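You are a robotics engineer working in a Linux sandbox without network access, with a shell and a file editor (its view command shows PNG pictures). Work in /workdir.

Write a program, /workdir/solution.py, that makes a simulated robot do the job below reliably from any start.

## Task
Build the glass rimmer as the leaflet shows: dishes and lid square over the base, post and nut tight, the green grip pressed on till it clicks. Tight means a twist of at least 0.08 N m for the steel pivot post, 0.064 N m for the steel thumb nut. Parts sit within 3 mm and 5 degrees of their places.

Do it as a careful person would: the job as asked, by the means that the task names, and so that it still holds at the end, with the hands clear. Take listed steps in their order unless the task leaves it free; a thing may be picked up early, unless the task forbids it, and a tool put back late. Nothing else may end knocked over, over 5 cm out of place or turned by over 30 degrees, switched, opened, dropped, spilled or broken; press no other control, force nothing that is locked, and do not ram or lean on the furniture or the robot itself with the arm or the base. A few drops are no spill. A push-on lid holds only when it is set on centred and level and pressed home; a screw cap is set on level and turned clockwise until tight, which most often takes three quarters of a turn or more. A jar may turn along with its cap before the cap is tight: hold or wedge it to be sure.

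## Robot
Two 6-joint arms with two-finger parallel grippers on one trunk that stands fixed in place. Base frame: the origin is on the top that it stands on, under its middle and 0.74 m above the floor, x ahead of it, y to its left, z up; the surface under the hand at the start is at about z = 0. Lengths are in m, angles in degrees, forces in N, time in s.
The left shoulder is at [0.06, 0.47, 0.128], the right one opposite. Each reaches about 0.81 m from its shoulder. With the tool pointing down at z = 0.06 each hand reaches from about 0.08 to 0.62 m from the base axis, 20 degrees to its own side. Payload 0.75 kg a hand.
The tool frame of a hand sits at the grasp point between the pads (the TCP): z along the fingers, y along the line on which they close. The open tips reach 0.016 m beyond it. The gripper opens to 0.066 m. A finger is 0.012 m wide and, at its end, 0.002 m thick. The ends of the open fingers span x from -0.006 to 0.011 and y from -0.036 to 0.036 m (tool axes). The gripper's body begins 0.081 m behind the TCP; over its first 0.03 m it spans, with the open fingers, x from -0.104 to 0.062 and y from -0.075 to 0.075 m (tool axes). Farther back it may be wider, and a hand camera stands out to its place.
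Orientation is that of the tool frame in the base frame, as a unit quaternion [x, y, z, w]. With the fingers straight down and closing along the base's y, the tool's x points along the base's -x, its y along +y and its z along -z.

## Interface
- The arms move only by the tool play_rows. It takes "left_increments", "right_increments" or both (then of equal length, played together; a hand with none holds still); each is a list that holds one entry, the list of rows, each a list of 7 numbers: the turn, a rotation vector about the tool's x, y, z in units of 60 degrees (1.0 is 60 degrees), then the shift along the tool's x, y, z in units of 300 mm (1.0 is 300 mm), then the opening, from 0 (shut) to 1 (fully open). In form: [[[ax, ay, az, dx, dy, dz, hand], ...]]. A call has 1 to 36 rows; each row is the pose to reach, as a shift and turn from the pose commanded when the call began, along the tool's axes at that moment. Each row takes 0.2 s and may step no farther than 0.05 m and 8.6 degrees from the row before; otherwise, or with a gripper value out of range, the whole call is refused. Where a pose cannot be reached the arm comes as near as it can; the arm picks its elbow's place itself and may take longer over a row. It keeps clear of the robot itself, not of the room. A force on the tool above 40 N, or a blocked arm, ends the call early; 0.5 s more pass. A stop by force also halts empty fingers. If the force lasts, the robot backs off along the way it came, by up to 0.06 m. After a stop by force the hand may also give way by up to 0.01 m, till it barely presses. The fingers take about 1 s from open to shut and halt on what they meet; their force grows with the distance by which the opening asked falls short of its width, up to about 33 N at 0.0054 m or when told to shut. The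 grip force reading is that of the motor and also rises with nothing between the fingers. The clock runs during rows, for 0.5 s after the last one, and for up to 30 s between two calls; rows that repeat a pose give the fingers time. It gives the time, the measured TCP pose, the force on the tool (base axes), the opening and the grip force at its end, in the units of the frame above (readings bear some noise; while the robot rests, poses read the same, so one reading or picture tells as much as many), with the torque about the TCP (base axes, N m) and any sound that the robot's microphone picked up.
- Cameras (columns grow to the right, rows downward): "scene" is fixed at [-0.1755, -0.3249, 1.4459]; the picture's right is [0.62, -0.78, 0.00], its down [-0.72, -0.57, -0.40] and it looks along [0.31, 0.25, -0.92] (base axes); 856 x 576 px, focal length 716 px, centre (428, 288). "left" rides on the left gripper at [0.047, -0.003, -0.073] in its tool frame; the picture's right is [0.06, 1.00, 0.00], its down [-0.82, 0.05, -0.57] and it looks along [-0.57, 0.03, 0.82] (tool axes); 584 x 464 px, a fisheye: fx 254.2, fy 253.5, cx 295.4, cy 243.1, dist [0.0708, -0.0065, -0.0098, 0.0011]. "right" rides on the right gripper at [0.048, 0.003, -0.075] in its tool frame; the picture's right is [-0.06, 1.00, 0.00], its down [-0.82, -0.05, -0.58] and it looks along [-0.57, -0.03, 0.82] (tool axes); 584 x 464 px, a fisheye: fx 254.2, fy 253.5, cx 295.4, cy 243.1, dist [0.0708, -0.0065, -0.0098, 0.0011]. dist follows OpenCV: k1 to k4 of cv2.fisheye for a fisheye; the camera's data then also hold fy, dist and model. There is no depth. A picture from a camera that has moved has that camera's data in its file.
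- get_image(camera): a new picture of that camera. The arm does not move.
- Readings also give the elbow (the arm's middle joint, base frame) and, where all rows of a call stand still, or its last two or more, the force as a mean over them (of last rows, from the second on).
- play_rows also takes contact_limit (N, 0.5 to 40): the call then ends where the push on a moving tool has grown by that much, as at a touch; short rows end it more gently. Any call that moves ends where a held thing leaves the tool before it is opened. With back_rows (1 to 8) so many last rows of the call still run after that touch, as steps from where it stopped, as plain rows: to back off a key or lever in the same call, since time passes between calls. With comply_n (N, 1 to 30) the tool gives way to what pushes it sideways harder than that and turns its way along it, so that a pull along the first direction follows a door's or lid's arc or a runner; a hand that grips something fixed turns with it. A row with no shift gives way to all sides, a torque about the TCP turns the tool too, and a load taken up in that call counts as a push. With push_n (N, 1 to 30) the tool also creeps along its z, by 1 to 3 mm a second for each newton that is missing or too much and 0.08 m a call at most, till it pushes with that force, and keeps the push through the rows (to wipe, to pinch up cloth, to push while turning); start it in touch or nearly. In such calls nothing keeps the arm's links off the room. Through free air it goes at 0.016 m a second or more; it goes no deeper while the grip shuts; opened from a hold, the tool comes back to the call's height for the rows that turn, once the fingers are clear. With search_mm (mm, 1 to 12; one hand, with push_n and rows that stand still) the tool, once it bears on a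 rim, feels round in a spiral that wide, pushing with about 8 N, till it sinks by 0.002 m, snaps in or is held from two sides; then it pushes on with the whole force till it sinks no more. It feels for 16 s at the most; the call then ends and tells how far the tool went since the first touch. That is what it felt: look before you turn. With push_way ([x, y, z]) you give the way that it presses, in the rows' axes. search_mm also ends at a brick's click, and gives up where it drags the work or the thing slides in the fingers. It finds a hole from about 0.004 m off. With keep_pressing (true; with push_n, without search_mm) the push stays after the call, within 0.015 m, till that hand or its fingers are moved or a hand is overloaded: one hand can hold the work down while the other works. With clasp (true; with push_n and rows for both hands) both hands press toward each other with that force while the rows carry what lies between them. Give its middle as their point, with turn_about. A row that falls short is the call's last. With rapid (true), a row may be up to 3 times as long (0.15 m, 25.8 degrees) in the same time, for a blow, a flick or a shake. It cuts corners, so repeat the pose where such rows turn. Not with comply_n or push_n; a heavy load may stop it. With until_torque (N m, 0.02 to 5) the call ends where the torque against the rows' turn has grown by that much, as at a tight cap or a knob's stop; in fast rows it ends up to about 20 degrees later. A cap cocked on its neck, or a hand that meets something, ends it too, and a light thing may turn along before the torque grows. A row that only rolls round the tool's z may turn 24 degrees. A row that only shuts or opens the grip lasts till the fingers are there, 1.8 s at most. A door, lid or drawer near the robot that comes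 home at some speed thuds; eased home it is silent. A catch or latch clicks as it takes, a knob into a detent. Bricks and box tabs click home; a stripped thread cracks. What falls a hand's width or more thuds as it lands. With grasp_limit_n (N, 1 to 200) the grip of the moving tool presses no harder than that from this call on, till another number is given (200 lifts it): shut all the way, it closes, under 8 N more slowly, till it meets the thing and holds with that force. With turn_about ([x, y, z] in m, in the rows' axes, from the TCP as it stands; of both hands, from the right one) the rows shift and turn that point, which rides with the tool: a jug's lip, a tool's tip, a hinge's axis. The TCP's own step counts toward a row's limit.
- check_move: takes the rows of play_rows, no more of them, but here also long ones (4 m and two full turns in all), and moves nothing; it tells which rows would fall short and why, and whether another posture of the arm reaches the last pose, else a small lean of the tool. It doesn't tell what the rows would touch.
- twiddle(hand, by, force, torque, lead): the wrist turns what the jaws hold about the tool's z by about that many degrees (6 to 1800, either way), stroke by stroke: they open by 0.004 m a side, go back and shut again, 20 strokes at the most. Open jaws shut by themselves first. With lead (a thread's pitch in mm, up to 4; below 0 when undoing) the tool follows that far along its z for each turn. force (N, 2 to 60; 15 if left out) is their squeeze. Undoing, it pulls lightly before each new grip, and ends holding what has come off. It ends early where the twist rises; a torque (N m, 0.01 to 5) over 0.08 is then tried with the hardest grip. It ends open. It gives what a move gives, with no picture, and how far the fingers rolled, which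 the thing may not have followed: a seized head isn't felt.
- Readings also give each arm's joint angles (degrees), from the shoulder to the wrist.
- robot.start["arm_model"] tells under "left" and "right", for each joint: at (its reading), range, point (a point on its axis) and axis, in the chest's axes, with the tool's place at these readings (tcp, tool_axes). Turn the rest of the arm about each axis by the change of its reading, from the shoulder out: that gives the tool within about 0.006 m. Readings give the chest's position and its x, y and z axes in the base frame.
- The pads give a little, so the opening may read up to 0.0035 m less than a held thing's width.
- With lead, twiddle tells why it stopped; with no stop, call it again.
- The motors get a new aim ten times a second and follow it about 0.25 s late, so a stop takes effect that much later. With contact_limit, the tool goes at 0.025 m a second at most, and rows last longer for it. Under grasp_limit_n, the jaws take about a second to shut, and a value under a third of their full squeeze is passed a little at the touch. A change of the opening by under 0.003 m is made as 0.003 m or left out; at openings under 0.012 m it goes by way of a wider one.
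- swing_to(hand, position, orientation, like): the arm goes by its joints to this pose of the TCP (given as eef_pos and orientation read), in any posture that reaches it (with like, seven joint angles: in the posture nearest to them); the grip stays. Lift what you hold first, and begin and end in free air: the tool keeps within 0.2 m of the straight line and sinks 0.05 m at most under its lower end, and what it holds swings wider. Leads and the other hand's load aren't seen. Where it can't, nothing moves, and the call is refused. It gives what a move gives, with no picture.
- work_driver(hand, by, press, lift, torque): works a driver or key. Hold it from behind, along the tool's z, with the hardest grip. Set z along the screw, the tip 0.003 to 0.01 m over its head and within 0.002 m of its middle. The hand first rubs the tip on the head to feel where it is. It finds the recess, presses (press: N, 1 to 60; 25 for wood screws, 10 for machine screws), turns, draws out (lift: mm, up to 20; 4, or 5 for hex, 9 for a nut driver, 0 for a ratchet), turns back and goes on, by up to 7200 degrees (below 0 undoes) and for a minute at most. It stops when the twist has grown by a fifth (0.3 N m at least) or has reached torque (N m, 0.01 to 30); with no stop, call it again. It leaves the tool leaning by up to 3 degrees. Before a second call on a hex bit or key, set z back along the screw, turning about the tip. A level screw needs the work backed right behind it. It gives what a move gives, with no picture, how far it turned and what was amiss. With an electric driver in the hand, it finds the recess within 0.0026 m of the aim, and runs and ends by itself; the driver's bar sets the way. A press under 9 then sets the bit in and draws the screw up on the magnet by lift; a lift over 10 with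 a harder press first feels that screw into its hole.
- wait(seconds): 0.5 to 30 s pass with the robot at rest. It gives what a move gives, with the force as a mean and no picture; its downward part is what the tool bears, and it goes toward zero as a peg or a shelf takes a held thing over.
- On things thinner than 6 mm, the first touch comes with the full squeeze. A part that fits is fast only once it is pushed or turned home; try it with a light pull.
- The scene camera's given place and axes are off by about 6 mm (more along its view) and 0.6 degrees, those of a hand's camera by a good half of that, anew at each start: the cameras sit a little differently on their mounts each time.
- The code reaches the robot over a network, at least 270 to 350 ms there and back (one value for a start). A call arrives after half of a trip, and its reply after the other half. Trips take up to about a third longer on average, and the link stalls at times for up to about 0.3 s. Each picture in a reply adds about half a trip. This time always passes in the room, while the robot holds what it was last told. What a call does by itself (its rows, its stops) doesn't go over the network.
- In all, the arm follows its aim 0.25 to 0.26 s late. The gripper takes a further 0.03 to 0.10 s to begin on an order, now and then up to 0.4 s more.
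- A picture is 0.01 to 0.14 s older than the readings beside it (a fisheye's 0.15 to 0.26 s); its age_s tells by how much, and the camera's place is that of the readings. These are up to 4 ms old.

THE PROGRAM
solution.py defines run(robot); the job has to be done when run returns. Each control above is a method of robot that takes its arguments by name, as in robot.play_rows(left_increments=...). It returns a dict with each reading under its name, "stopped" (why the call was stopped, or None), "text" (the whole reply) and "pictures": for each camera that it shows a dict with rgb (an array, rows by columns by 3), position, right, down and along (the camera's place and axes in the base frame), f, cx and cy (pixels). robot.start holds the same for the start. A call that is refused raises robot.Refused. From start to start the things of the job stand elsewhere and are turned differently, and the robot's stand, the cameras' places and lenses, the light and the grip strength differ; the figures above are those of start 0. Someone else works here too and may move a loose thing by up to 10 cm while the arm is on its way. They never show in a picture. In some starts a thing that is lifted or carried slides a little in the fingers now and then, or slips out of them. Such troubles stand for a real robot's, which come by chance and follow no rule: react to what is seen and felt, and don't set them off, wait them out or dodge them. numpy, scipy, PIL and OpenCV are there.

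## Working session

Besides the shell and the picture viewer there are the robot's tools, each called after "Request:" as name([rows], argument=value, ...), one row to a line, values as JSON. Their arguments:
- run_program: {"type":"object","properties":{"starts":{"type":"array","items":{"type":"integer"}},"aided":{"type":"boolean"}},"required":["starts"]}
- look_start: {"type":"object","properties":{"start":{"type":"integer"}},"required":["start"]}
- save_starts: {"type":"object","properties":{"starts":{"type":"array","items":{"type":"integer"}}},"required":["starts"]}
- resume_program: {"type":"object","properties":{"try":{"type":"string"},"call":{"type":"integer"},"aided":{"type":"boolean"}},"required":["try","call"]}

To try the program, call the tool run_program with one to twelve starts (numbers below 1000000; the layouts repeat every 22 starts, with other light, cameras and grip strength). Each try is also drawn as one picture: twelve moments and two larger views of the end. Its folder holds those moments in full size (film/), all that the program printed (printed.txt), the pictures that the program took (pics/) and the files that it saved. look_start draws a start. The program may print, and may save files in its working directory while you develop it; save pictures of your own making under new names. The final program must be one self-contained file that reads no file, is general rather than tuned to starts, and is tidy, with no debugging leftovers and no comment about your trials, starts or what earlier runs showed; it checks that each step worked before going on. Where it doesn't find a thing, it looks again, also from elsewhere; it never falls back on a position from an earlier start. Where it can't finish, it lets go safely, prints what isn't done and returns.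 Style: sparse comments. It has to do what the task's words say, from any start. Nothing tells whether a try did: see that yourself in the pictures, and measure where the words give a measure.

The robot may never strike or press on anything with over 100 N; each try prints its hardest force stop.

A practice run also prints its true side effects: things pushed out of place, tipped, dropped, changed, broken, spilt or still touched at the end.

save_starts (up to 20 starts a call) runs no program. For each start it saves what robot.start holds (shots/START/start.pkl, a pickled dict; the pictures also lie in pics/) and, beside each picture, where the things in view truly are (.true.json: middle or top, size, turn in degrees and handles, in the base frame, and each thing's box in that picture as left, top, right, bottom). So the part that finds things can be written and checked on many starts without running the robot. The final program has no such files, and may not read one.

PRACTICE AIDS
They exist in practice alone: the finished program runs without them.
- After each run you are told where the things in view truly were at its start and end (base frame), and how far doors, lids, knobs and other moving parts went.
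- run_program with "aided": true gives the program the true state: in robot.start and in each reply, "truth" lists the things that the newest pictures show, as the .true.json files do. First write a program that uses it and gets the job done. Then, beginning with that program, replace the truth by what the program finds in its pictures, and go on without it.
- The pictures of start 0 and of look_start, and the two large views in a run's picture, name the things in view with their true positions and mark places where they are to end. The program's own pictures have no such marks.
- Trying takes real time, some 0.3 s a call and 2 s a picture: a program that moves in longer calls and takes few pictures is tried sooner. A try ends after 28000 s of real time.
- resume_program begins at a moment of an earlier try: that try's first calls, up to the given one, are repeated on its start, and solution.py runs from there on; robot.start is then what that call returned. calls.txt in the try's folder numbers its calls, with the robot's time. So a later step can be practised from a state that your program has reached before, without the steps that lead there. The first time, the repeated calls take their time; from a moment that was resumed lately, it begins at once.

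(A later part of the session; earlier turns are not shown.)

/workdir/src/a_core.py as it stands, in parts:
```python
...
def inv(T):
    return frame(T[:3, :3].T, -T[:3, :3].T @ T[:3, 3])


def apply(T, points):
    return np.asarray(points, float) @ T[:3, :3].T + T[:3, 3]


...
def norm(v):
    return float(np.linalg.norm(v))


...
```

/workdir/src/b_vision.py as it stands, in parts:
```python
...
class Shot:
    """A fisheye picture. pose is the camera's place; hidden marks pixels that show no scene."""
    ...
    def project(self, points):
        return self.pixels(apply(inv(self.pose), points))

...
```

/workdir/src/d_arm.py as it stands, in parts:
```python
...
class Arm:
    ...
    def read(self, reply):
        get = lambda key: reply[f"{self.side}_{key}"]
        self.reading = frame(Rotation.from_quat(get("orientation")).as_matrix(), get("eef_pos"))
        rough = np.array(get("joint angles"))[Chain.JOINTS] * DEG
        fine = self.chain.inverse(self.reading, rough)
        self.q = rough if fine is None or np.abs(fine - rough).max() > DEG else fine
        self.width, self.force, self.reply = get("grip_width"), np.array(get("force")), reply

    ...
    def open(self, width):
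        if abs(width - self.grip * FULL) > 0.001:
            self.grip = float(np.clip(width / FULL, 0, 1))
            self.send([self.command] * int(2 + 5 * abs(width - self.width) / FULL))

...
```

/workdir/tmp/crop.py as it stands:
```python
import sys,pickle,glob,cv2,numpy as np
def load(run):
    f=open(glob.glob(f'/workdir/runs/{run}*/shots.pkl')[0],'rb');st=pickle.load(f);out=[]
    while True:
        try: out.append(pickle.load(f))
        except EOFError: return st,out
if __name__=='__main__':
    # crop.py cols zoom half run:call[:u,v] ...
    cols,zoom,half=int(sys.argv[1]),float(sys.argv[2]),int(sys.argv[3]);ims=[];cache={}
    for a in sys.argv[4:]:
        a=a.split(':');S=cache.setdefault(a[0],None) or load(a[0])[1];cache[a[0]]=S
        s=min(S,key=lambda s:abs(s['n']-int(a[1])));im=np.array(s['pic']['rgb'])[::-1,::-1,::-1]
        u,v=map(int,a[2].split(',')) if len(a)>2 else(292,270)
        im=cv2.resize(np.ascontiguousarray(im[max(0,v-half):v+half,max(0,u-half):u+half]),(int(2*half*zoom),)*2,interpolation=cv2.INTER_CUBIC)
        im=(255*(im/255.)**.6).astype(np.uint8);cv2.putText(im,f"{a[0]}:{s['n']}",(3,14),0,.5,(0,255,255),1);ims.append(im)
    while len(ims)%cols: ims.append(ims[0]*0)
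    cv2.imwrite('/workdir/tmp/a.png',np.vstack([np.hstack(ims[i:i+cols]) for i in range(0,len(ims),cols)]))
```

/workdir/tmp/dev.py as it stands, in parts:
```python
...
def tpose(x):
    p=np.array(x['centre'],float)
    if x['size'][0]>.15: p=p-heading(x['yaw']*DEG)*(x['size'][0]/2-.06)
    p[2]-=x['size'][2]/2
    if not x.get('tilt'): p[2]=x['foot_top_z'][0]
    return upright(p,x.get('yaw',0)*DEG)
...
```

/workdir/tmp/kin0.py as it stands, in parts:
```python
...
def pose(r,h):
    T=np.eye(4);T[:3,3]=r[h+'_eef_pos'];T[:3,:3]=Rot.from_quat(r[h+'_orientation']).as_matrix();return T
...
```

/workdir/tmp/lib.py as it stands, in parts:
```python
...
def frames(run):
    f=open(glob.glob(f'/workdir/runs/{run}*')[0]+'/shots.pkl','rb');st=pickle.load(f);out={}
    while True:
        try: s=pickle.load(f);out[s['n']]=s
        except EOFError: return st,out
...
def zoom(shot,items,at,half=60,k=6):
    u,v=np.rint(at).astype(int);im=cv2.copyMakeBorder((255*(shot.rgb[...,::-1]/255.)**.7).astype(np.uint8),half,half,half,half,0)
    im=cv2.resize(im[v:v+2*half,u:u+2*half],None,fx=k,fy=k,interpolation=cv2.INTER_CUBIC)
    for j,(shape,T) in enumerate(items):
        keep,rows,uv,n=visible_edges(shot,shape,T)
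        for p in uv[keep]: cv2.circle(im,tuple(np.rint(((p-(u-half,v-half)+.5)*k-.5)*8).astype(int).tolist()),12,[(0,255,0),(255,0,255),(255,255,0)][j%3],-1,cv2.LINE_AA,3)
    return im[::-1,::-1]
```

```bash
cd /workdir && cat tmp/dev.py tmp/dev2.py tmp/lib.py tmp/m.py tmp/l.sh tmp/sub.py
```

```text
# ---- development harness
import pickle, io, base64, time, traceback, zlib
np.set_printoptions(precision=1,suppress=True,linewidth=200)
NAMES={'black rimmer base':'black base','steel pivot post':'steel post','yellow sponge ring':'yellow sponge','white salt dish':'white dish','pink sugar dish':'pink dish','red spice dish':'red dish','black rimmer lid':'black lid','steel thumb nut':'steel nut','green lid grip':'green grip','brass spacer':'brass spacer'}
def tpose(x):
    p=np.array(x['centre'],float)
    if x['size'][0]>.15: p=p-heading(x['yaw']*DEG)*(x['size'][0]/2-.06)
    p[2]-=x['size'][2]/2
    if not x.get('tilt'): p[2]=x['foot_top_z'][0]
    return upright(p,x.get('yaw',0)*DEG)
class Tap:
    def __init__(s,r):
        s.r=r;s.start=r.start;s.Refused=r.Refused;s.n=0;s.f=open('log.txt','w');s.truth=r.start.get('truth');s.clock=0;s.pics=0
        s.shots=open('shots.pkl','wb');s.last={a:b for a,b in r.start.items() if a not in('text','pictures','truth')};pickle.dump(dict(r.start),s.shots)
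    def say(s,*a):
        print(f'[{s.n} {s.clock:.0f}s p{s.pics}]',*a,file=s.f,flush=True)
    def __getattr__(s,name):
        def call(**k):
            try: r=getattr(s.r,name)(**k)
            except s.r.Refused as e:
                s.say('REFUSED',name,e);raise
            s.n+=name!='check_move';s.clock=r.get('clock',s.clock);s.pics+=name=='get_image'
            if r.get('truth'): s.truth=r['truth']
            if name=='get_image': pickle.dump(dict(n=s.n,side=k['camera'],pic=dict(r['pictures'][k['camera']]),last=s.last,truth=r.get('truth')),s.shots);s.shots.flush()
            elif 'clock' in r: s.last={a:b for a,b in r.items() if a not in('text','pictures','truth')}
            known=('clock','left_','right_','chest','left joints allow','right joints allow')
            extra=[l for l in r.get('text','').split('\n') if l and not l.startswith(known)]
            if name!='get_image' and (r.get('stopped') or name!='play_rows' or len(extra)>0): s.say('  >',name,{a:b for a,b in k.items() if 'incr' not in a},' | '.join(extra)[:600])
            return r
        return call
TAP=None
def say(*a): TAP.say(*a)
def show(T): return f'{np.round(T[:3,3]*1e3,1)} yaw {yaw_of(T)/DEG:.1f} z {np.round(T[:2,2]/DEG,1)}'
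def showg(g): return f'{np.round(g[:3]*1e3,1)}mm {np.round(g[3:]/DEG,1)}deg'
def true(part):
    L=[x for x in TAP.truth or [] if NAMES.get(x['name'])==part.name]
    return min(L,key=lambda x:norm(np.array(x['centre'])-part.pose[:3,3])) if L else None
def showt(part):
    x=true(part);return 'unseen' if x is None else f"{np.round(tpose(x)[:3,3]*1e3)} yaw {x.get('yaw')} tilt {x.get('tilt')}"
class _P(pickle.Pickler):
    def persistent_id(s,o):
        if o is TAP: return 'robot'
        if isinstance(o,type) and globals().get(o.__name__) is o and o.__module__==Tap.__module__: return o.__name__
class _U(pickle.Unpickler):
    def persistent_load(s,k): return TAP if k=='robot' else globals()[k]
def checkpoint(job,name):
    b=io.BytesIO();_P(b).dump((TAP.n,job));open(f'ck_{name}_{TAP.n}.pkl','wb').write(zlib.compress(b.getvalue()));say('== checkpoint',name)
def snap(shot,items,name):
    im=(255*(shot.rgb[...,::-1]/255.)**.7).astype(np.uint8);im=cv2.resize(im,None,fx=2,fy=2,interpolation=cv2.INTER_CUBIC)
    for k,(shape,T,bl) in enumerate(items):
        keep,rows,uv,n=visible_edges(shot,shape,T,bl)
        for p in uv[keep]: cv2.circle(im,tuple(np.rint(((p+.5)*2-.5)*8).astype(int).tolist()),7,[(0,255,0),(255,0,255),(255,255,0)][k%3],-1,cv2.LINE_AA,3)
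    cv2.imwrite(f'o{TAP.n:04d}_{name}.jpg',im[::-1,::-1],[1,88])
def run(robot):
    global TAP
    TAP=Tap(robot)
    try:
        job=None
        if RESUME:
            TAP.n,job=_U(io.BytesIO(zlib.decompress(base64.b64decode(RESUME)))).load()
            for p,f in zip(job.parts,rimmer_parts()):
                for k,v in vars(f).items():
                    if k not in('pose','hold','lost','fitted','done'): setattr(p,k,v)
        main(TAP,job)
    except Exception as e:
        say(traceback.format_exc());print('EXC',repr(e)[:200])


# ---- logging wrappers
def wrap_method(cls,name,before=None,after=None):
    f=getattr(cls,name)
    def g(s,*a,**k):
        c=before(s,*a,**k) if before else None
        r=f(s,*a,**k)
        if after: after(c,r,s,*a,**k)
        return r
    setattr(cls,name,g)
def rel(part):
    x=true(part)
    if x is None: return 'unseen'
    T=tpose(x)
    if part.small: d=apply(part.pose,[0,0,part.height/2])-x['centre']
    else: d=(part.pose-T)[:3,3]
    return f"err {np.round(d*1e3,1)}"+(f" yaw {wrap(yaw_of(part.pose)-yaw_of(T))/DEG:.1f}" if part.eyed else '')+(f" tilt {tilt_of(part.pose)/DEG:.0f}/{x['tilt']}" if x['tilt']>1 or tilt_of(part.pose)>.03 else '')
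LAST=[]
_search=search
def search(*a,**k):
    f=_search(*a,**k);LAST.append(f);del LAST[:-16];return f
ITEMS=[]
def _flush():
    if ITEMS:
        shot,n=ITEMS[0];m=TAP.n;TAP.n=n;snap(shot,ITEMS[1:],shot.arm.side);TAP.n=m;ITEMS.clear()
def _shot(c,r,s,arm): _flush();ITEMS.append((r,TAP.n))
wrap_method(Map,'shoot',None,_shot)
def _pre(s,shot,part=None,*a): LAST.clear();return (part or shot.arm.held).pose,shot.arm.held and shot.arm.held.hold
def _scores(): return '/'.join(f'{f.score:.2f}' for f in LAST)+f' s{LAST[-1].seen:.2f}'
EACH=[]
def _track(c,r,s,shot,part):
    ITEMS.extend((p.shape,p.pose,s.blockers(p)) for p in s.parts if p is part or p.fitted and part is s.base)
    n=1+sum(p.fitted for p in s.parts)*(part is s.base);n=n if n>1 and r else 0
    top=[p for p in s.parts if p.eyed and p.fitted]
    say('  see',part.name,'/'.join(f'{f.score:.2f}' for f in LAST[:len(LAST)-n]),f's{LAST[0].seen:.2f}',' '.join(f'{f.score*100:.0f}' for f in LAST[len(LAST)-n:]),'' if r else 'MISS','d',np.round(gap(c[0],part.pose)[:3]*1e3,1),rel(part),('skews '+' '.join(f'{s.skew(p)/DEG:.1f}' for p in top)) if top and part is s.base else '')
wrap_method(Hands,'track',_pre,_track)
def _refit(c,r,s,shot):
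    p=shot.arm.held;ITEMS.append((p.shape,p.pose,()));say('  held',p.name,_scores(),'d',showg(gap(c[1],p.hold)),rel(p))
wrap_method(Hands,'refit',_pre,_refit)
def _note(c,r,s,shot,part,fit):
    ITEMS.append((part.shape,part.pose,()));say(' NOTE',part.name,f'{fit.score:.2f}',np.round(part.pose[:3,3]*1e3),rel(part))
wrap_method(Hands,'note',None,_note)
wrap_method(Hands,'take',lambda s,arm,part,way,*a:say('TAKE',arm.side,part.name,'direct' if way.direct else 'STAGE',f'yaw {hand_yaw(way.tool(part))/DEG:.0f} lean {180-tilt_of(way.tool(part))/DEG:.0f}',np.round(arm.solve(way.tool(part))/DEG)),lambda c,r,s,arm,*a:say(' width',arm.width,arm.reply[arm.side+'_finger_force']))
wrap_method(Hands,'inspect',lambda s,p:say('INSPECT',p.name))
wrap_method(Hands,'survey',lambda s,a,st:say('SURVEY',a.side,st))
wrap_method(Hands,'set_down',lambda s,a:say('SET DOWN',a.held.name))
wrap_method(Hands,'let_go',None,lambda c,r,s,a,k:say(' let go'))
wrap_method(Arm,'push',None,lambda c,r,s,goal,*a:say(' push',showg(gap(goal,s.tool())),s.force,s.held and np.round(apply(s.tool()@s.held.hold,PIVOT*s.held.eyed)[2]*1e3,1)))
wrap_method(Arm,'settle',lambda *a,**k:TAP.n,lambda c,r,s,goal,*a,**k:say('  settle',r,TAP.n-c,showg(gap(goal,s.tool()))))
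ROLLS=[]
def _roll(c,r,s,a):
    if a>0: ROLLS.append(f"{'*' if a<.3 else ''}{r*100:.0f}")
    elif ROLLS: say(' rolls',' '.join(ROLLS));ROLLS.clear()
wrap_method(Arm,'roll',None,_roll)
def _fix(s,part,z,*a):
    if ROLLS: say(' rolls',' '.join(ROLLS));ROLLS.clear()
    c=PIVOT*part.eyed;say('FIX',part.name,np.round((apply(part.pose,c)-apply(s.place(part,z),c))*1e3,1),f'skew {s.skew(part)/DEG:.1f}' if part.eyed else '','TRUE',showt(part),'base',showt(s.base))
wrap_method(Job,'fix',_fix)
wrap_method(Job,'mate',lambda s,a,top,*k:say('MATE',a.held.name,top))
wrap_method(Job,'fit',lambda s,p:(checkpoint(s,p.kind),say('FIT',p.name,f'cpu {time.process_time():.0f}')))
def _init(s,*a):
    Exception.__init__(s,*a);say('TROUBLE',*a,[f.name for f in traceback.extract_stack() if f.name not in('g','_init','run','main','<module>')][-7:]);_flush()
Trouble.__init__=_init
wrap_method(Job,'on_rimmer',None,lambda c,r,s,p:r and say('THERE',p.name,show(p.pose),showt(p)))
wrap_method(Job,'prepare',None,lambda c,r,s:say('LOST',[p.name for p in s.parts if p.lost],[np.round(a.errors[:6]/DEG,1) for a in s.arms]))
import sys
PF=[]
def _pl(c,r,s,commands,**k):
    if not PF: PF.append(open('poses.txt','w'))
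    T=s.tool();print(TAP.n,s.side[0],len(commands),np.round(T[:3,3]*1e3,1),'z',np.round(T[:2,2]/DEG,1),'cmd',np.round(gap(T,s.tool(s.command))[:3]*1e3,1),'dq',np.round((s.q-c)/DEG,2).tolist(),'lead',np.round((s.command-s.q)/DEG,2).tolist(),'F',s.force,'w',s.width,file=PF[0],flush=True)
wrap_method(Arm,'send',lambda s,*a,**k:s.q,_pl)
def main(robot,J):
    J=J or Job(robot)
    try:
        if STOP:
            J.parts[STOP:]=[p for p in J.parts[STOP:]]
            f=Job.fit
            def fit(s,p):
                if s.parts.index(p)>=STOP: checkpoint(s,p.kind);raise KeyboardInterrupt
                f(s,p)
            Job.fit=fit
        J.build();say('BUILT',[f'{p.kind} {showt(p)}' for p in J.parts]);print('built')
    except KeyboardInterrupt: say('PAUSED')
    finally: _flush()
import glob,sys,pickle,json,time,os
sys.path.insert(0,'/workdir/tmp')
from crop import load
for _f in sorted(glob.glob('/workdir/src/[a-y]*.py'))+['/workdir/tmp/dev.py']: exec(compile(open(_f).read(),_f,'exec'))
def unpickle(path):
    return _U(io.BytesIO(zlib.decompress(open(path,'rb').read()))).load()[1]
def frames(run):
    f=open(glob.glob(f'/workdir/runs/{run}*')[0]+'/shots.pkl','rb');st=pickle.load(f);out={}
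    while True:
        try: s=pickle.load(f);out[s['n']]=s
        except EOFError: return st,out
def shot_with(J,s):
    arm=[a for a in J.arms if a.side==s['side']][0];arm.read(s['last'])
    shot=Shot(s['pic']);shot.pose=arm.tool()@arm.mount;shot.hidden=gripper_mask(shot,arm.tool(),arm.width);shot.arm=arm
    return shot
def zoom(shot,items,at,half=60,k=6):
    u,v=np.rint(at).astype(int);im=cv2.copyMakeBorder((255*(shot.rgb[...,::-1]/255.)**.7).astype(np.uint8),half,half,half,half,0)
    im=cv2.resize(im[v:v+2*half,u:u+2*half],None,fx=k,fy=k,interpolation=cv2.INTER_CUBIC)
    for j,(shape,T) in enumerate(items):
        keep,rows,uv,n=visible_edges(shot,shape,T)
        for p in uv[keep]: cv2.circle(im,tuple(np.rint(((p-(u-half,v-half)+.5)*k-.5)*8).astype(int).tolist()),12,[(0,255,0),(255,0,255),(255,255,0)][j%3],-1,cv2.LINE_AA,3)
    return im[::-1,::-1]
import sys,cv2,numpy as np,glob
# m.py run cols scale [crop x0,y0,x1,y1] names...
run,cols,sc=sys.argv[1],int(sys.argv[2]),float(sys.argv[3]);a=sys.argv[4:]
crop=None
if a and ',' in a[0]: crop=[int(v) for v in a[0].split(',')];a=a[1:]
d=glob.glob(f'/workdir/runs/{run}*')[0]
fs=sorted(glob.glob(d+'/o*.jpg'))
if a: fs=[f for n in a for f in fs if int(f.split('/')[-1][1:5])==int(n)]
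ims=[]
for f in fs:
    im=cv2.imread(f)
    if crop: im=im[crop[1]:crop[3],crop[0]:crop[2]]
    im=cv2.resize(im,None,fx=sc,fy=sc,interpolation=cv2.INTER_AREA)
    cv2.putText(im,f.split('/')[-1][1:-4],(3,14),0,.5,(0,255,255),1);ims.append(im)
while len(ims)%cols: ims.append(ims[0]*0)
cv2.imwrite('/workdir/tmp/a.png',np.vstack([np.hstack(ims[i:i+cols]) for i in range(0,len(ims),cols)]))
#!/bin/bash
# l.sh run from to [grep]
awk -v a=$2 -v b=$3 '{n=substr($1,2)+0; if(substr($1,1,1)!="[" || (n>=a&&n<=b)) print}' /workdir/runs/$1*/log.txt | grep -E "${4:-.}" | sed -E 's/ [0-9]+s p[0-9]+\]/]/; s/look (left|right) //; s/(steel|brass|black|yellow|green) //; s/  */ /g; s/\[ /[/g; s/\. /  /g; s/  */ /g; s/(mm|deg|innov|change|tilt) ?//g' | cut -c1-${W:-170}
def sub(p,a,b):
    p='/workdir/'+p;s=open(p).read();assert s.count(a)==1,(p,s.count(a),a);open(p,'w').write(s.replace(a,b))
def between(p,a,b,new):
    p='/workdir/'+p;s=open(p).read();i=s.index(a);j=s.index(b,i+1) if b else len(s);open(p,'w').write(s[:i]+new+s[j:])
```

```bash
cd /workdir && W=200 tmp/l.sh 029 795 2000 | head -90; cat tmp/t4.py; ls runs/029*/ | head -20; ls runs/029*/film
```

```text
[801] see base 0.56 s0.87 59 0 0 69 0 0 0 59 0 66 69 d [-0.9 -2 0 ] err [5.9 0.2 0.1] yaw 1.6 skews 0.4 0.9 0.5 0.2
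[801] rolls 18 *26 *30 *23 *25 *19 *22 *34 *33 *20
[801] FIX nut [-0 0.4 -1.8] TRUE [180 9 101.] yaw 157.0 0 base [260 -3 0.] yaw 171.0 0
[802] == checkpoint grip
[802] FIT grip cpu 51
[802] INSPECT grip
[807] NOTE grip 0.72 [196 -445 9.] err [-4.9 -1.9 0.5]
[807] TAKE right grip direct yaw 12 lean 10 [13 -19 151 -4 57 6.]
[810] see grip 0.72 s1.00 d [-0.2 -0.1 0.2] err [-5.1 -2 0.7] 
[812] see grip 0.68 s1.00 d [-0.1 0.1 0 ] err [-5.2 -1.8 0.7] 
[813] settle True 0 [-0.1 -0.2 0 ][-0 -0 -0.]
[814] see grip 0.62 s1.00 d [-0.1 0.2 0.1] err [-5.4 -1.6 0.8] 
[815] width 0.0265 28.0
[816] held grip 0.69/0.76 s0.87 d [-2.2 -0 1.3][0.2 -7.6 0.3]err [-4.7 -0.7 -1 ] 8/0
[818] held grip 0.75/0.75 s0.87 d [0.1 0 -0.2][-0 -0.1 -0 ]err [-4.7 -0.3 -0.8] 8/0
[822] held grip 0.53/0.67 s0.70 d [2.6 -0 -3.5][0.1 0.3 0.2]err [1.6 -2 3.8] 1/7
[822] see base 0.66 s0.83 0 0 0 0 0 0 0 66 0 77 74 d [-2.1 -2.2 0 ] err [3.7 -2 0.1] yaw -0.2 skews 0.5 0.9 0.4 1.2
[830] settle True 7 [-0.3 0.6 -0.4][0.1 -0.2 0.3]
[831] held grip 0.69/0.68 s0.70 d [0.1 -0 -0.2][-0 -0.1 -0 ]err [2.4 -0.5 3.8] 0/8
[831] see base 0.63 s0.76 0 0 0 0 0 0 0 0 0 76 69 d [-0.3 0.3 -0 ] err [3.4 -1.7 0.1] yaw -0.2 skews 0.5 0.9 0.4 1.3
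[832] > play_rows {'push_n': 18, 'search_': 3, 'push_way': [-0.3013966718818816, -0.006392324576345024, 0.9534774240802101]} the right tool went since the first touch: [0.0008, 0.0028, -0.0019]
[833] > swing_to {'hand': 'right', 'position': [0.2628, 0.0047, 0.1271], 'orientation': [0.123, 0.986, 0.016, -0.114], 'like': [61.9, 36.1, 0.0, 56.5, 12.9, 90.5, 75.8]} 
[834] > play_rows {'push_n': 30, 'search_': 1, 'push_way': [-0.2956262857210442, -0.03678265274920683, 0.954595280388099]} the right tool went since the first touch: [0.0, 0.0, -0.0004]
[835] > swing_to {'hand': 'right', 'position': [0.2627, 0.0047, 0.1267], 'orientation': [0.126, 0.985, 0.023, -0.117], 'like': [61.7, 35.5, 0.0, 57.7, 13.5, 89.3, 75.8]} 
[838] settle True 2 [0.4 -0.4 -1.4][0 0.3 -0.1]
[839] held grip 0.69/0.70 s0.70 d [-0.8 0 0.4][0 -0.1 0 ]err [2.4 -0.9 3 ] 0/3
[839] see base 0.60 s0.77 0 0 0 0 0 0 0 0 0 79 57 d [0.4 -0.1 0 ] err [3.8 -1.8 0.1] yaw -0.2 skews 0.5 0.9 0.3 1.7
[840] settle True 1 [0.6 -0.1 -0.4][0 0.1 -0.1]
[841] held grip 0.70/0.70 s0.70 d [-0.1 0 0.1][0 -0.1 0 ]err [2.5 -1.2 2.5] 0/3
[841] see base 0.62 s0.77 0 0 0 0 0 0 0 0 0 79 58 d [0.3 -0 0 ] err [4.1 -1.8 0.1] yaw -0.2 skews 0.5 0.9 0.3 1.6
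[842] > play_rows {'push_n': 18, 'search_': 3, 'push_way': [-0.30840581973861, -0.006984307873132277, 0.9512292490942936]} the right tool went since the first touch: [-0.0005, -0.0021, -0.0004]
[843] > swing_to {'hand': 'right', 'position': [0.2623, 0.0018, 0.1266], 'orientation': [0.113, 0.986, 0.027, -0.121], 'like': [61.4, 34.7, 0.0, 59.1, 14.1, 88.6, 73.7]} 
[844] > play_rows {'push_n': 30, 'search_': 1, 'push_way': [-0.3056984318961562, -0.06232328599190989, 0.9500864655022443]} the right tool went since the first touch: [0.0, 0.0, -0.0004]
[845] > swing_to {'hand': 'right', 'position': [0.2623, 0.0019, 0.1263], 'orientation': [0.119, 0.985, 0.032, -0.122], 'like': [61.2, 34.3, 0.0, 60.0, 14.5, 87.7, 74.1]} 
[848] settle True 2 [-0 -0.3 -0.9][-0.5 -0.6 0.1]
[849] held grip 0.71/0.71 s0.70 d [-0.1 -0 0.1][0 -0 0.]err [2.3 -1.6 2 ] 1/2
[849] see base 0.63 s0.76 0 0 0 0 0 0 0 0 0 77 60 d [0.2 0.1 0 ] err [3.3 -1.8 0.1] yaw -0.2 skews 0.5 0.9 0.3 1.1
[850] > play_rows {'push_n': 18, 'search_': 3, 'push_way': [-0.2951611522959588, -0.0013142979475000219, 0.9554465867065066]} the right tool went since the first touch: [-0.0003, 0.0035, -0.0081] | st
[851] > play_rows {'push_n': 30, 'search_': 1, 'push_way': [-0.2932974729064308, -0.021892137318432047, 0.955770547763838]} the right tool went since the first touch: [0.0, 0.0, -0.0003]
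[852] > swing_to {'hand': 'right', 'position': [0.2629, 0.0079, 0.1268], 'orientation': [0.116, 0.986, 0.023, -0.115], 'like': [61.9, 36.3, 0.0, 56.2, 13.3, 89.9, 75.0]} 
[858] settle True 4 [-0.6 -0 -0.8][-0.2 0 0.2]
[859] held grip 0.72/0.72 s0.70 d [0.1 -0 -0.2][0 -0 0.]err [2.6 -1 2.4] 0/4
[859] see base 0.63 s0.77 0 0 0 0 0 0 0 73 0 74 67 d [0.4 2 -0 ] err [3.7 0.2 0.1] yaw 1.3 skews 0.5 0.9 0.5 1.1
[867] settle False 8 [0 0.3 -1.2][-0 -0.4 -0.1]
[868] held grip 0.71/0.71 s0.69 d [0 0 -0.1][0 -0 0.]err [2.8 -2.7 0.9] 0/3
[868] see base 0.60 s0.77 0 0 0 0 0 0 0 0 0 75 67 d [-0.1 -0 -0 ] err [3.6 0.2 0.1] yaw 1.4 skews 0.5 0.9 0.5 1.2
[869] > play_rows {'push_n': 18, 'search_': 3, 'push_way': [-0.30258628214338706, -0.010157095288786224, 0.9530678828293105]} the right tool went since the first touch: [-0.0003, 0.001, -0.0078] | sto
[870] > play_rows {'push_n': 30, 'search_': 1, 'push_way': [-0.2995394276930857, -0.06594881667784899, 0.9518019224178355]} the right tool went since the first touch: [0.0, 0.0001, -0.0003]
[871] > swing_to {'hand': 'right', 'position': [0.2628, 0.0083, 0.1265], 'orientation': [0.085, 0.988, 0.044, -0.12], 'like': [61.4, 35.0, 0.0, 58.8, 14.7, 87.2, 70.3]} 
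[873] settle True 1 [0.4 0.3 -1.3][0.3 -0.1 0.1]
[874] held grip 0.70/0.70 s0.70 d [-0.1 -0.1 -0 ][-0 -0 0.]err [3.2 -2.4 1.7] 0/3
[874] see base 0.63 s0.77 0 0 0 0 0 0 0 72 0 76 67 d [0.4 1.4 -0 ] err [4 1.6 0.1] yaw 2.4 skews 0.5 0.9 0.6 1.8
[882] settle False 8 [0.1 0.8 -1 ][-0.1 -0.1 -0.1]
[883] held grip 0.69/0.69 s0.70 d [0 -0 -0.][0 -0 0.]err [3.3 -3.6 1.1] 0/3
[883] see base 0.61 s0.75 0 0 0 0 0 0 0 0 0 73 67 d [-0 -0.1 -0 ] err [4 1.5 0.1] yaw 2.4 skews 0.5 0.9 0.6 1.9
[891] settle False 8 [0.4 1.2 -1.3][-0.2 -0.1 -0.2]
[892] held grip 0.71/0.71 s0.70 d [-0 -0 0.][0 -0 0.]err [3.6 -3.2 1.7] 0/3
[892] see base 0.61 s0.75 0 0 0 0 0 0 0 0 0 73 67 d [-0 -0.1 -0 ] err [4 1.5 0.1] yaw 2.4 skews 0.5 0.9 0.6 2.0
[900] settle False 8 [0.9 1.1 0 ][0.1 -0.2 -0.3]
[901] held grip 0.70/0.70 s0.70 d [-0 -0 -0.][0 -0 0.]err [3.1 -3.2 1 ] 0/3
[901] see base 0.61 s0.75 0 0 0 0 0 0 0 0 0 72 69 d [-0.1 0 -0 ] err [3.9 1.5 0.1] yaw 2.4 skews 0.5 0.9 0.6 2.0
[902] > play_rows {'push_n': 18, 'search_': 3, 'push_way': [-0.30724941448776294, -0.01464989282440554, 0.9515162596764848]} the right tool went since the first touch: [-0.0012, -0.0008, -0.0095] | he
[903] let go
[903] FIX grip [-0.6 1.4 1.8] TRUE [261 5 108.] yaw 136.0 0 base [261 -3 0.] yaw 171.0 0
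[904] see base 0.61 s0.80 0 0 0 0 0 0 0 0 0 75 62 78 d [-0 1.1 0 ] err [3.9 2.6 0.1] yaw 2.8 skews 0.4 0.9 0.5 2.2
[907] BUILT ['base [261 -3 0.] yaw 171.0 0', 'post [180 10 8.] yaw -150.0 0', 'sponge [261 -3 8.] yaw 124.0 0', 'dish [261 -3 26.] yaw 172.0 0', 'spacer [180 9 36.] yaw 102.0 0', 'dish [261 -1 48.] ya
exec(open('/workdir/tmp/lib.py').read())
J=unpickle('runs/029_start12/ck_grip_802.pkl');st,F=frames('029');g=J.parts[11];ims=[]
for n in (807,810,812,814,816,904):
    s=F[n];shot=shot_with(J,s);x=[t for t in s['truth'] if 'grip' in t['name']][0];print(x['size'])
    T=upright(np.array(x['centre'])-EZ*.01)
    f=search(shot,g.shape,T,doubts(.005,.003,.3*DEG,DEG));at=shot.project(apply(f.pose,[0,0,.01]))
    ims.append(zoom(shot,[(g.shape,f.pose)],at,56,4))
cv2.imwrite('tmp/a.png',np.vstack([np.hstack(ims[:3]),np.hstack(ims[3:])]))
calls.txt
ck_dish_404.pkl
ck_dish_473.pkl
ck_grip_802.pkl
ck_lid_564.pkl
ck_nut_596.pkl
ck_spacer_366.pkl
ck_spacer_437.pkl
ck_spacer_528.pkl
film
film.png
log.txt
o0371_left.jpg
o0374_left.jpg
o0376_left.jpg
o0383_left.jpg
o0385_left.jpg
o0387_left.jpg
o0390_left.jpg
o0392_left.jpg
00_494s.png
01_548s.png
02_609s.png
03_722s.png
04_801s.png
05_890s.png
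06_988s.png
07_1097s.png
08_1219s.png
09_1425s.png
10_1589s.png
11_1727s.png
```

```bash
cd /workdir && cat tmp/t3.py; ls tmp/*.png | head -50; ls shots | head -30; ls runs
```

```text
exec(open('/workdir/tmp/lib.py').read())
np.set_printoptions(precision=2)
J=unpickle('runs/027_start12/ck_sponge_267.pkl')
data=[]
for run,ns in (('027',[96,102,104,106,108,118,169,189,204,242,264]),('026',[110,125,166,182,226,325])):
    st,F=frames(run)
    for n in ns:
        s=F[n];shot=shot_with(J,s);x=[t for t in s['truth'] if 'post' in t['name']][0]
        T=upright(np.array(x['centre'])-EZ*.0535)
        f=search(shot,J.post.shape,T,doubts(.005,.003,1.5*DEG,DEG));data.append((run,n,shot,f.pose,T));print(run,n,round(f.score,2),(f.pose-T)[:3,3]*1e3)
def shape(p):
    rs,zs,rc,zc,rt,zt,rf,zf,ru,zu=np.array(p)/1e3
    s = Shape().tube(0, 0, 0.012, 0, zf, 4, 0.5).circle(0, 0.0119, 0, 20, 0.5).circle(0, rf, zf, 30)
    s.tube(0, 0, rs, 0.02, zs, 14, 0.6).circle(0, rs, 0.02, 12).circle(0, rs, zs, 20).circle(0,rc,zc,14,.6)
    return s.tube(0, 0, rt, 0.093, zt, 4).circle(0, rt, zt, 12,.6).circle(0,ru,zu,10,.6)
def ev(p,v=False):
    S=shape(p);fs=[]
    for run,n,shot,P,T in data:
        f=refine(shot,S,P,doubts(.005,.005,2*DEG,DEG),P,(),1.0);f=refine(shot,S,f.pose,doubts(.005,.005,2*DEG,DEG),P);fs.append(f)
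    if v: print(np.array([(f.pose-d[4])[2,3]*1e3 for f,d in zip(fs,data)]))
    return np.mean([f.score for f in fs])
p=np.array([6.95,92.2,6.1,93,4,106.1,11.9,19.7,3.1,107]);best=ev(p,1);print(best)
for step in (.3,.15):
  for i in range(9):
    for d in (1,-1):
        while True:
            q=p.copy();q[i]+=d*step*(1 if i%2 else .5);e=ev(q)
            if e>best+2e-4: p,best=q,e
            else: break
  print(p,ev(p,1))
tmp/a.png
tmp/b.png
tmp/l.png
tmp/lay0.png
tmp/lay1.png
tmp/m0.png
tmp/m1.png
0
1
10
11
12
13
14
15
16
17
18
19
2
20
21
22
23
24
25
26
27
28
29
3
30
31
32
33
34
35
002_start1
004_start1
005_start1
006_start1
006_start23
006_start5
007_start1
007_start23
007_start27
007_start9
008_start5
009_start0
009_start10
009_start13
009_start16
009_start17
009_start2
009_start20
009_start3
009_start4
009_start8
010_start17
011_start16
012_start0
012_start10
012_start13
012_start31
012_start4
012_start42
013_start12
014_start12
015_start12
016_start12
017_start12
018_start12
019_start12
020_start12
021_start12
022_start12
023_start12
024_start12
025_start12
026_start12
027_start12
028_start12
029_start12
```

```bash
cd /workdir && python tmp/t4.py | head -2 && cp tmp/a.png tmp/b.png && python - <<'E'
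exec(open('/workdir/tmp/lib.py').read())
st,LOG,B=pickle.load(open('runs/012_start10/log.pkl','rb'))
ims=[]
for s in LOG:
    if not s.get('truth'): continue
    x=[t for t in s['truth'] if 'grip' in t['name']]
    if not x: continue
    shot=Shot(s['pic']);d=norm(shot.pose[:3,3]-x[0]['centre'])
    print(s['tag'],round(d,3),x[0].get('box'))
E
```

```text
[0.028, 0.028, 0.02]
[0.028, 0.028, 0.02]
survey 0.835 None
survey 0.785 None
survey 0.836 None
survey 0.693 None
brass spacer 0.727 None
brass spacer 0.671 None
brass spacer 0.754 None
brass spacer 0.745 None
steel thumb nut 0.73 None
steel thumb nut 0.748 None
steel thumb nut 0.741 None
centre 0.546 None
centre 0.434 None
centre 0.518 None
survey 0.341 None
survey 0.331 None
survey 0.325 None
survey 0.379 None
steel pivot post 0.27 None
steel pivot post 0.239 None
steel pivot post 0.26 None
steel pivot post 0.261 None
steel pivot post 0.27 None
centre 0.452 None
centre 0.544 None
centre 0.443 None
```

View /workdir/tmp/b.png

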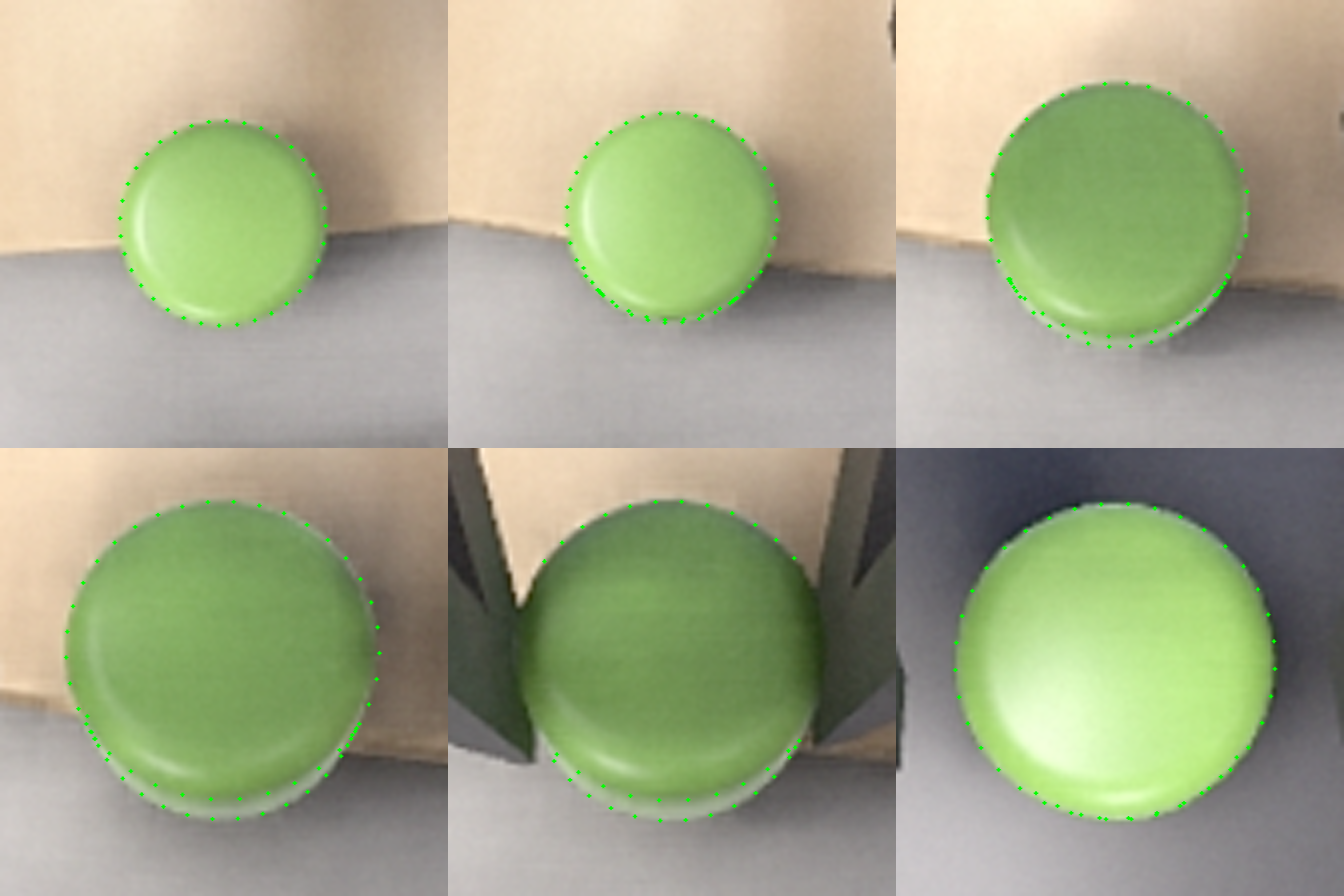

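```bash
cd /workdir && python - <<'E'
exec(open('/workdir/tmp/lib.py').read())
st,LOG,B=pickle.load(open('runs/012_start10/log.pkl','rb'))
ims=[]
for s in LOG:
    if not s.get('truth'): continue
    x=[t for t in s['truth'] if 'grip' in t['name']]
    if not x: continue
    shot=Shot(s['pic']);d=norm(shot.pose[:3,3]-x[0]['centre'])
    if d<.28:
        ims.append(zoom(shot,[],shot.project(np.array(x[0]['centre'])),40,4))
print(x)
im=np.hstack(ims[:4])
f=cv2.imread('runs/029_start12/film/11_1727s.png');print(f.shape)
g=cv2.imread('runs/029_start12/film.png');print(g.shape)
cv2.imwrite('tmp/a.png',im)
E
```

```text
Traceback (most recent call last):
  File "<stdin>", line 10, in <module>
  File "<string>", line 18, in zoom
cv2.error: OpenCV(4.12.0) /io/opencv/modules/imgproc/src/resize.cpp:4208: error: (-215:Assertion failed) !ssize.empty() in function 'resize'
```

View /workdir/tmp/a.png

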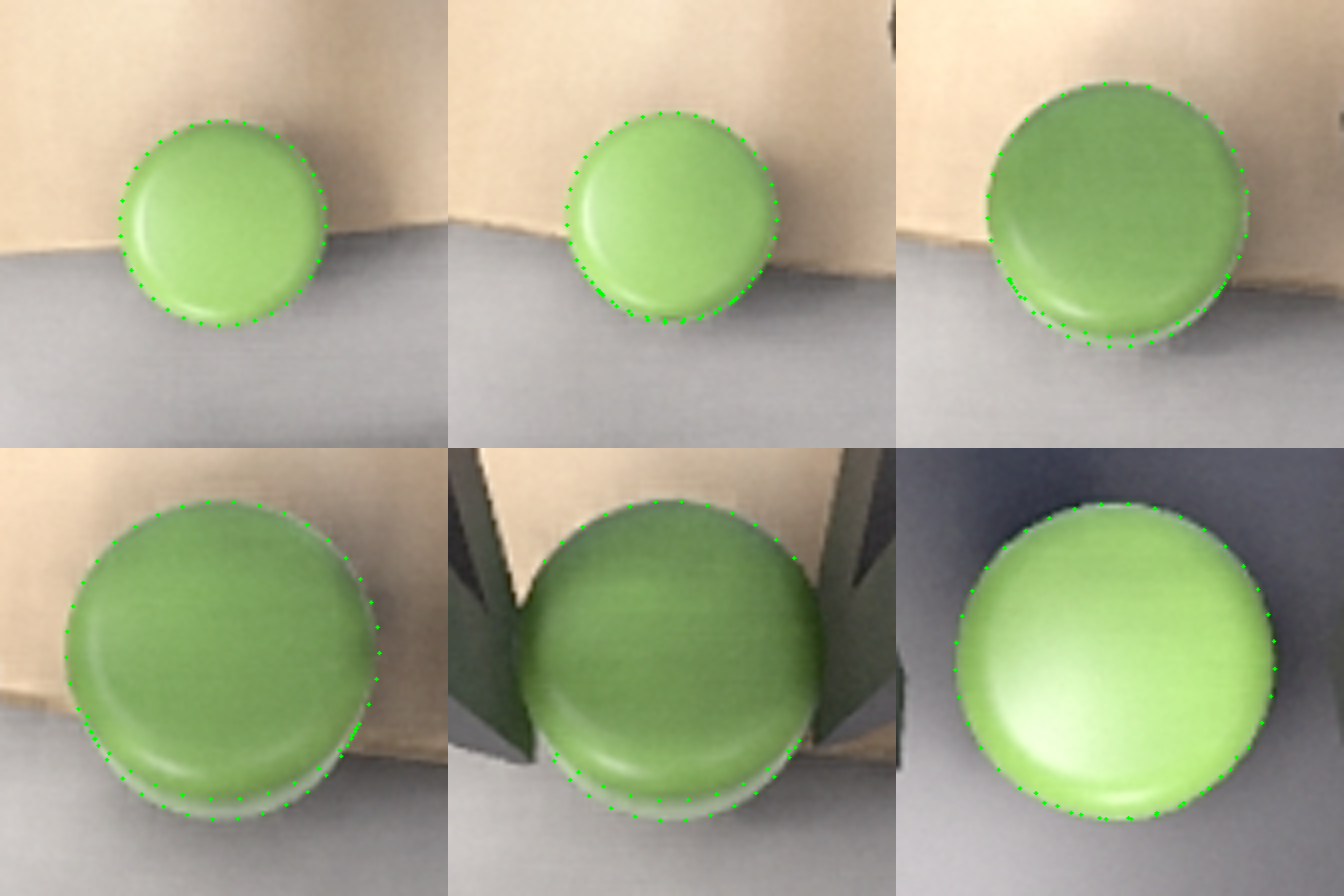

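View /workdir/runs/029_start12/film.png

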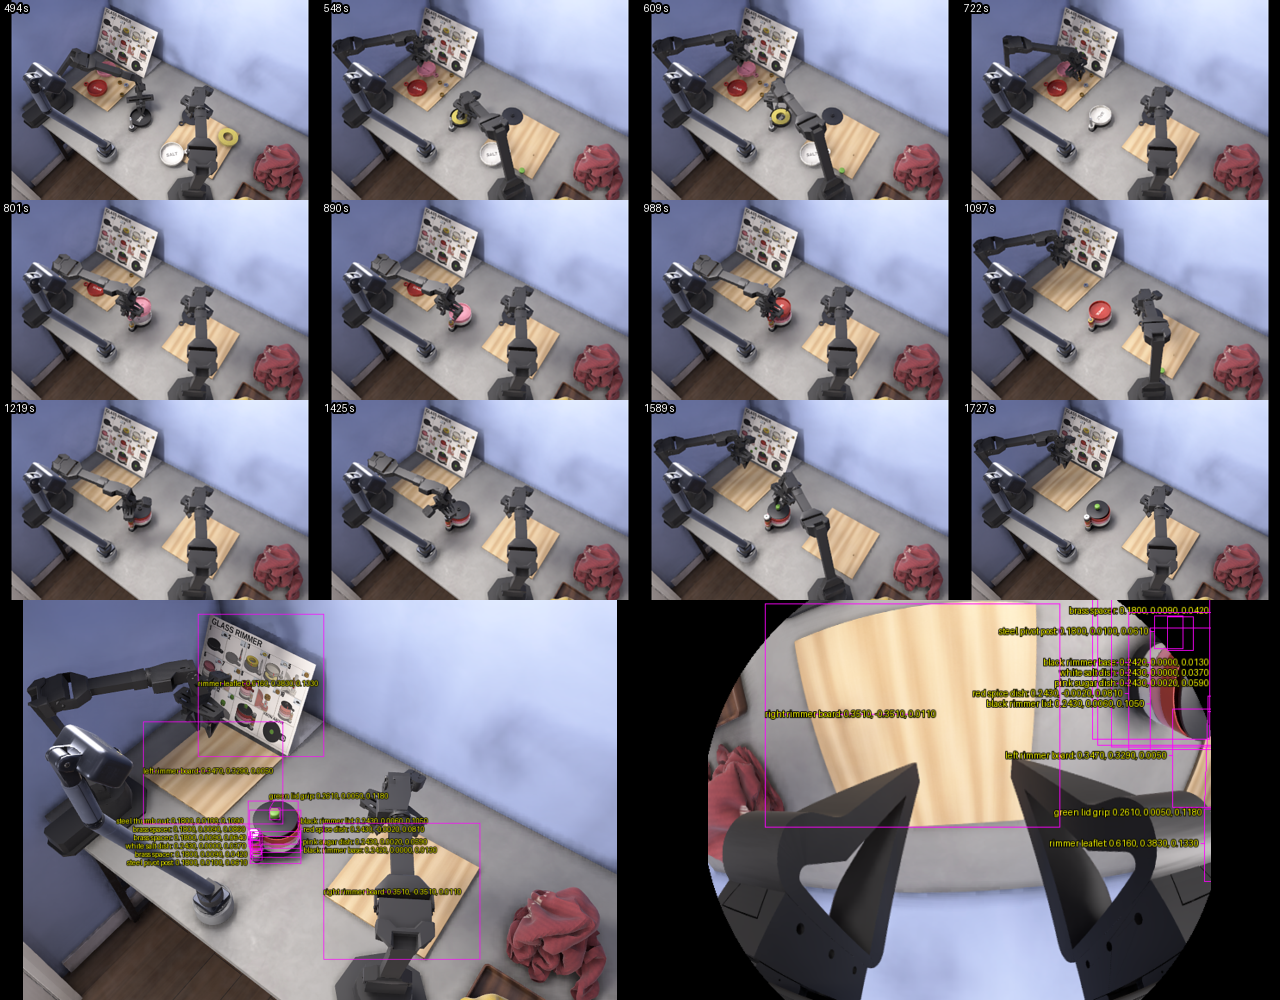

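```bash
cd /workdir && python - <<'E'
exec(open('/workdir/tmp/lib.py').read())
st,F=frames('029');last=None
for n,s in F.items():
    t={x['name']:x for x in s['truth'] or []}
    if 'black rimmer base' not in t: continue
    b=t['black rimmer base'];B=tpose(b)
    row=[]
    for k in ('white salt dish','pink sugar dish','red spice dish','black rimmer lid'):
        if k in t and norm(np.array(t[k]['centre'])[:2]-b['centre'][:2])<.03:
            d=apply(inv(B),tpose(t[k])[:3,3]);row.append(f"{k[:3]} {d[1]*1e3:.1f} {t[k]['yaw']-b['yaw']:.0f} z{d[2]*1e3:.0f}")
    row=(b['yaw'],*row)
    if row!=last: print(n,*row,sep=' | ')
    last=row
E
W=150 tmp/l.sh 029 404 600 'FIX|see base|let go|FIT' | tail -42
```

```text
371 | -177.0 | whi -0.9 0 z26
403 | -177.0 | whi 0.1 0 z26
422 | -177.0 | whi 0.1 0 z26 | pin 0.4 -1 z136
427 | -177.0 | whi 0.1 0 z26 | pin 0.1 0 z118
430 | -177.0 | whi 0.1 0 z26 | pin 0.1 0 z102
433 | -177.0 | whi 0.1 0 z26 | pin -0.9 0 z53
436 | -177.0 | whi 0.1 0 z26 | pin -0.9 0 z48
506 | -177.0 | whi 0.1 0 z26 | pin -0.9 0 z48 | red 1.0 0 z133
508 | -177.0 | whi 0.1 0 z26 | pin -0.9 0 z48 | red 0.1 0 z118
518 | -177.0 | whi 0.1 0 z26 | pin -0.9 0 z48 | red -0.7 -1 z101
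521 | -177.0 | whi 0.1 0 z26 | pin -0.9 0 z48 | red 1.4 -1 z101
524 | -177.0 | whi 0.1 0 z26 | pin -0.9 0 z48 | red -0.9 0 z78
527 | -177.0 | whi 0.1 0 z26 | pin -0.9 0 z48 | red -0.9 0 z70
584 | -177.0 | whi 0.1 0 z26 | pin -0.9 0 z48 | red -0.9 0 z70 | bla 0.2 0 z134
587 | -177.0 | whi 0.1 0 z26 | pin -0.9 0 z48 | red -0.9 0 z70 | bla 0.1 0 z116
590 | -177.0 | whi 0.1 0 z26 | pin -0.9 0 z48 | red -0.9 0 z70 | bla 0.1 0 z101
592 | -177.0 | whi 0.1 0 z26 | pin -0.9 0 z48 | red -0.9 0 z70 | bla 0.1 0 z92
631 | -178.0 | whi -0.3 1 z26 | pin -1.3 1 z48 | red -1.3 1 z70 | bla 0.0 0 z92
664 | -178.0 | whi 0.0 0 z26 | pin -1.0 0 z48 | red 0.0 0 z70 | bla 1.0 0 z92
691 | -180.0 | whi -0.3 1 z26 | pin -1.3 1 z48 | red -1.3 1 z70 | bla 0.0 0 z92
709 | 179.0 | whi -0.0 0 z26 | pin -1.0 0 z48 | red -1.0 0 z70 | bla -0.0 0 z92
727 | 178.0 | whi -0.1 0 z26 | pin -1.0 0 z48 | red -1.1 0 z70 | bla -0.1 0 z92
749 | 177.0 | whi -0.1 0 z26 | pin -1.1 0 z48 | red -1.1 0 z70 | bla 0.3 -1 z92
768 | 176.0 | whi -0.1 0 z26 | pin -1.1 0 z48 | red -0.1 0 z70 | bla -0.1 0 z92
783 | 174.0 | whi 0.8 0 z26 | pin -0.2 0 z48 | red -0.2 0 z70 | bla 0.8 0 z92
801 | 171.0 | whi -0.6 1 z26 | pin -1.6 1 z48 | red -0.6 1 z70 | bla -0.6 1 z92
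831 | 171.0 | whi -0.6 1 z26 | pin -1.6 1 z48 | red -0.6 1 z70 | bla -0.5 1 z92
839 | 171.0 | whi -0.6 1 z26 | pin -1.6 1 z48 | red -0.6 1 z70 | bla -0.6 1 z92
849 | 171.0 | whi -0.5 1 z26 | pin -1.5 1 z48 | red 2.6 -2 z70 | bla -0.5 1 z92
859 | 171.0 | whi -0.5 1 z26 | pin -1.5 1 z48 | red 2.1 -1 z70 | bla -4.1 3 z92
874 | 171.0 | whi -0.5 1 z26 | pin -1.5 1 z48 | red 2.1 -1 z70 | bla -7.0 6 z92
901 | 171.0 | whi -0.5 1 z26 | pin -1.5 1 z48 | red 2.1 -1 z70 | bla -6.7 5 z92
904 | 171.0 | whi -0.5 1 z26 | pin -2.4 1 z48 | red 2.1 -1 z70 | bla -7.7 5 z92
[404] FIT pink dish cpu 5
[435] let go
[435] FIX pink dish [-0.4 0.7 -0.2] skew 0.5 TRUE [270 -3 48.] yaw -177.0 0 base [270 -4 0.] yaw -177.0 0
[437] FIT spacer cpu 9
[471] let go
[471] FIX spacer [-0.2 -0.6 -0.1] TRUE [188 -8 58.] yaw -44.0 0 base [270 -4 0.] yaw -177.0 0
[473] FIT red dish cpu 13
[526] let go
[526] FIX red dish [0.2 1.1 3.3] skew -0.2 TRUE [270 -3 70.] yaw -177.0 0 base [270 -4 0.] yaw -177.0 0
[528] FIT spacer cpu 27
[562] let go
[562] FIX spacer [0 -0.2 0.8] TRUE [189 -7 80.] yaw 179.0 0 base [270 -4 0.] yaw -177.0 0
[564] FIT lid cpu 32
[594] let go
[594] FIX lid [-0.6 -0.4 2 ] skew -0.1 TRUE [270 -4 92.] yaw -177.0 0 base [270 -4 0.] yaw -177.0 0
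[596] FIT nut cpu 37
```

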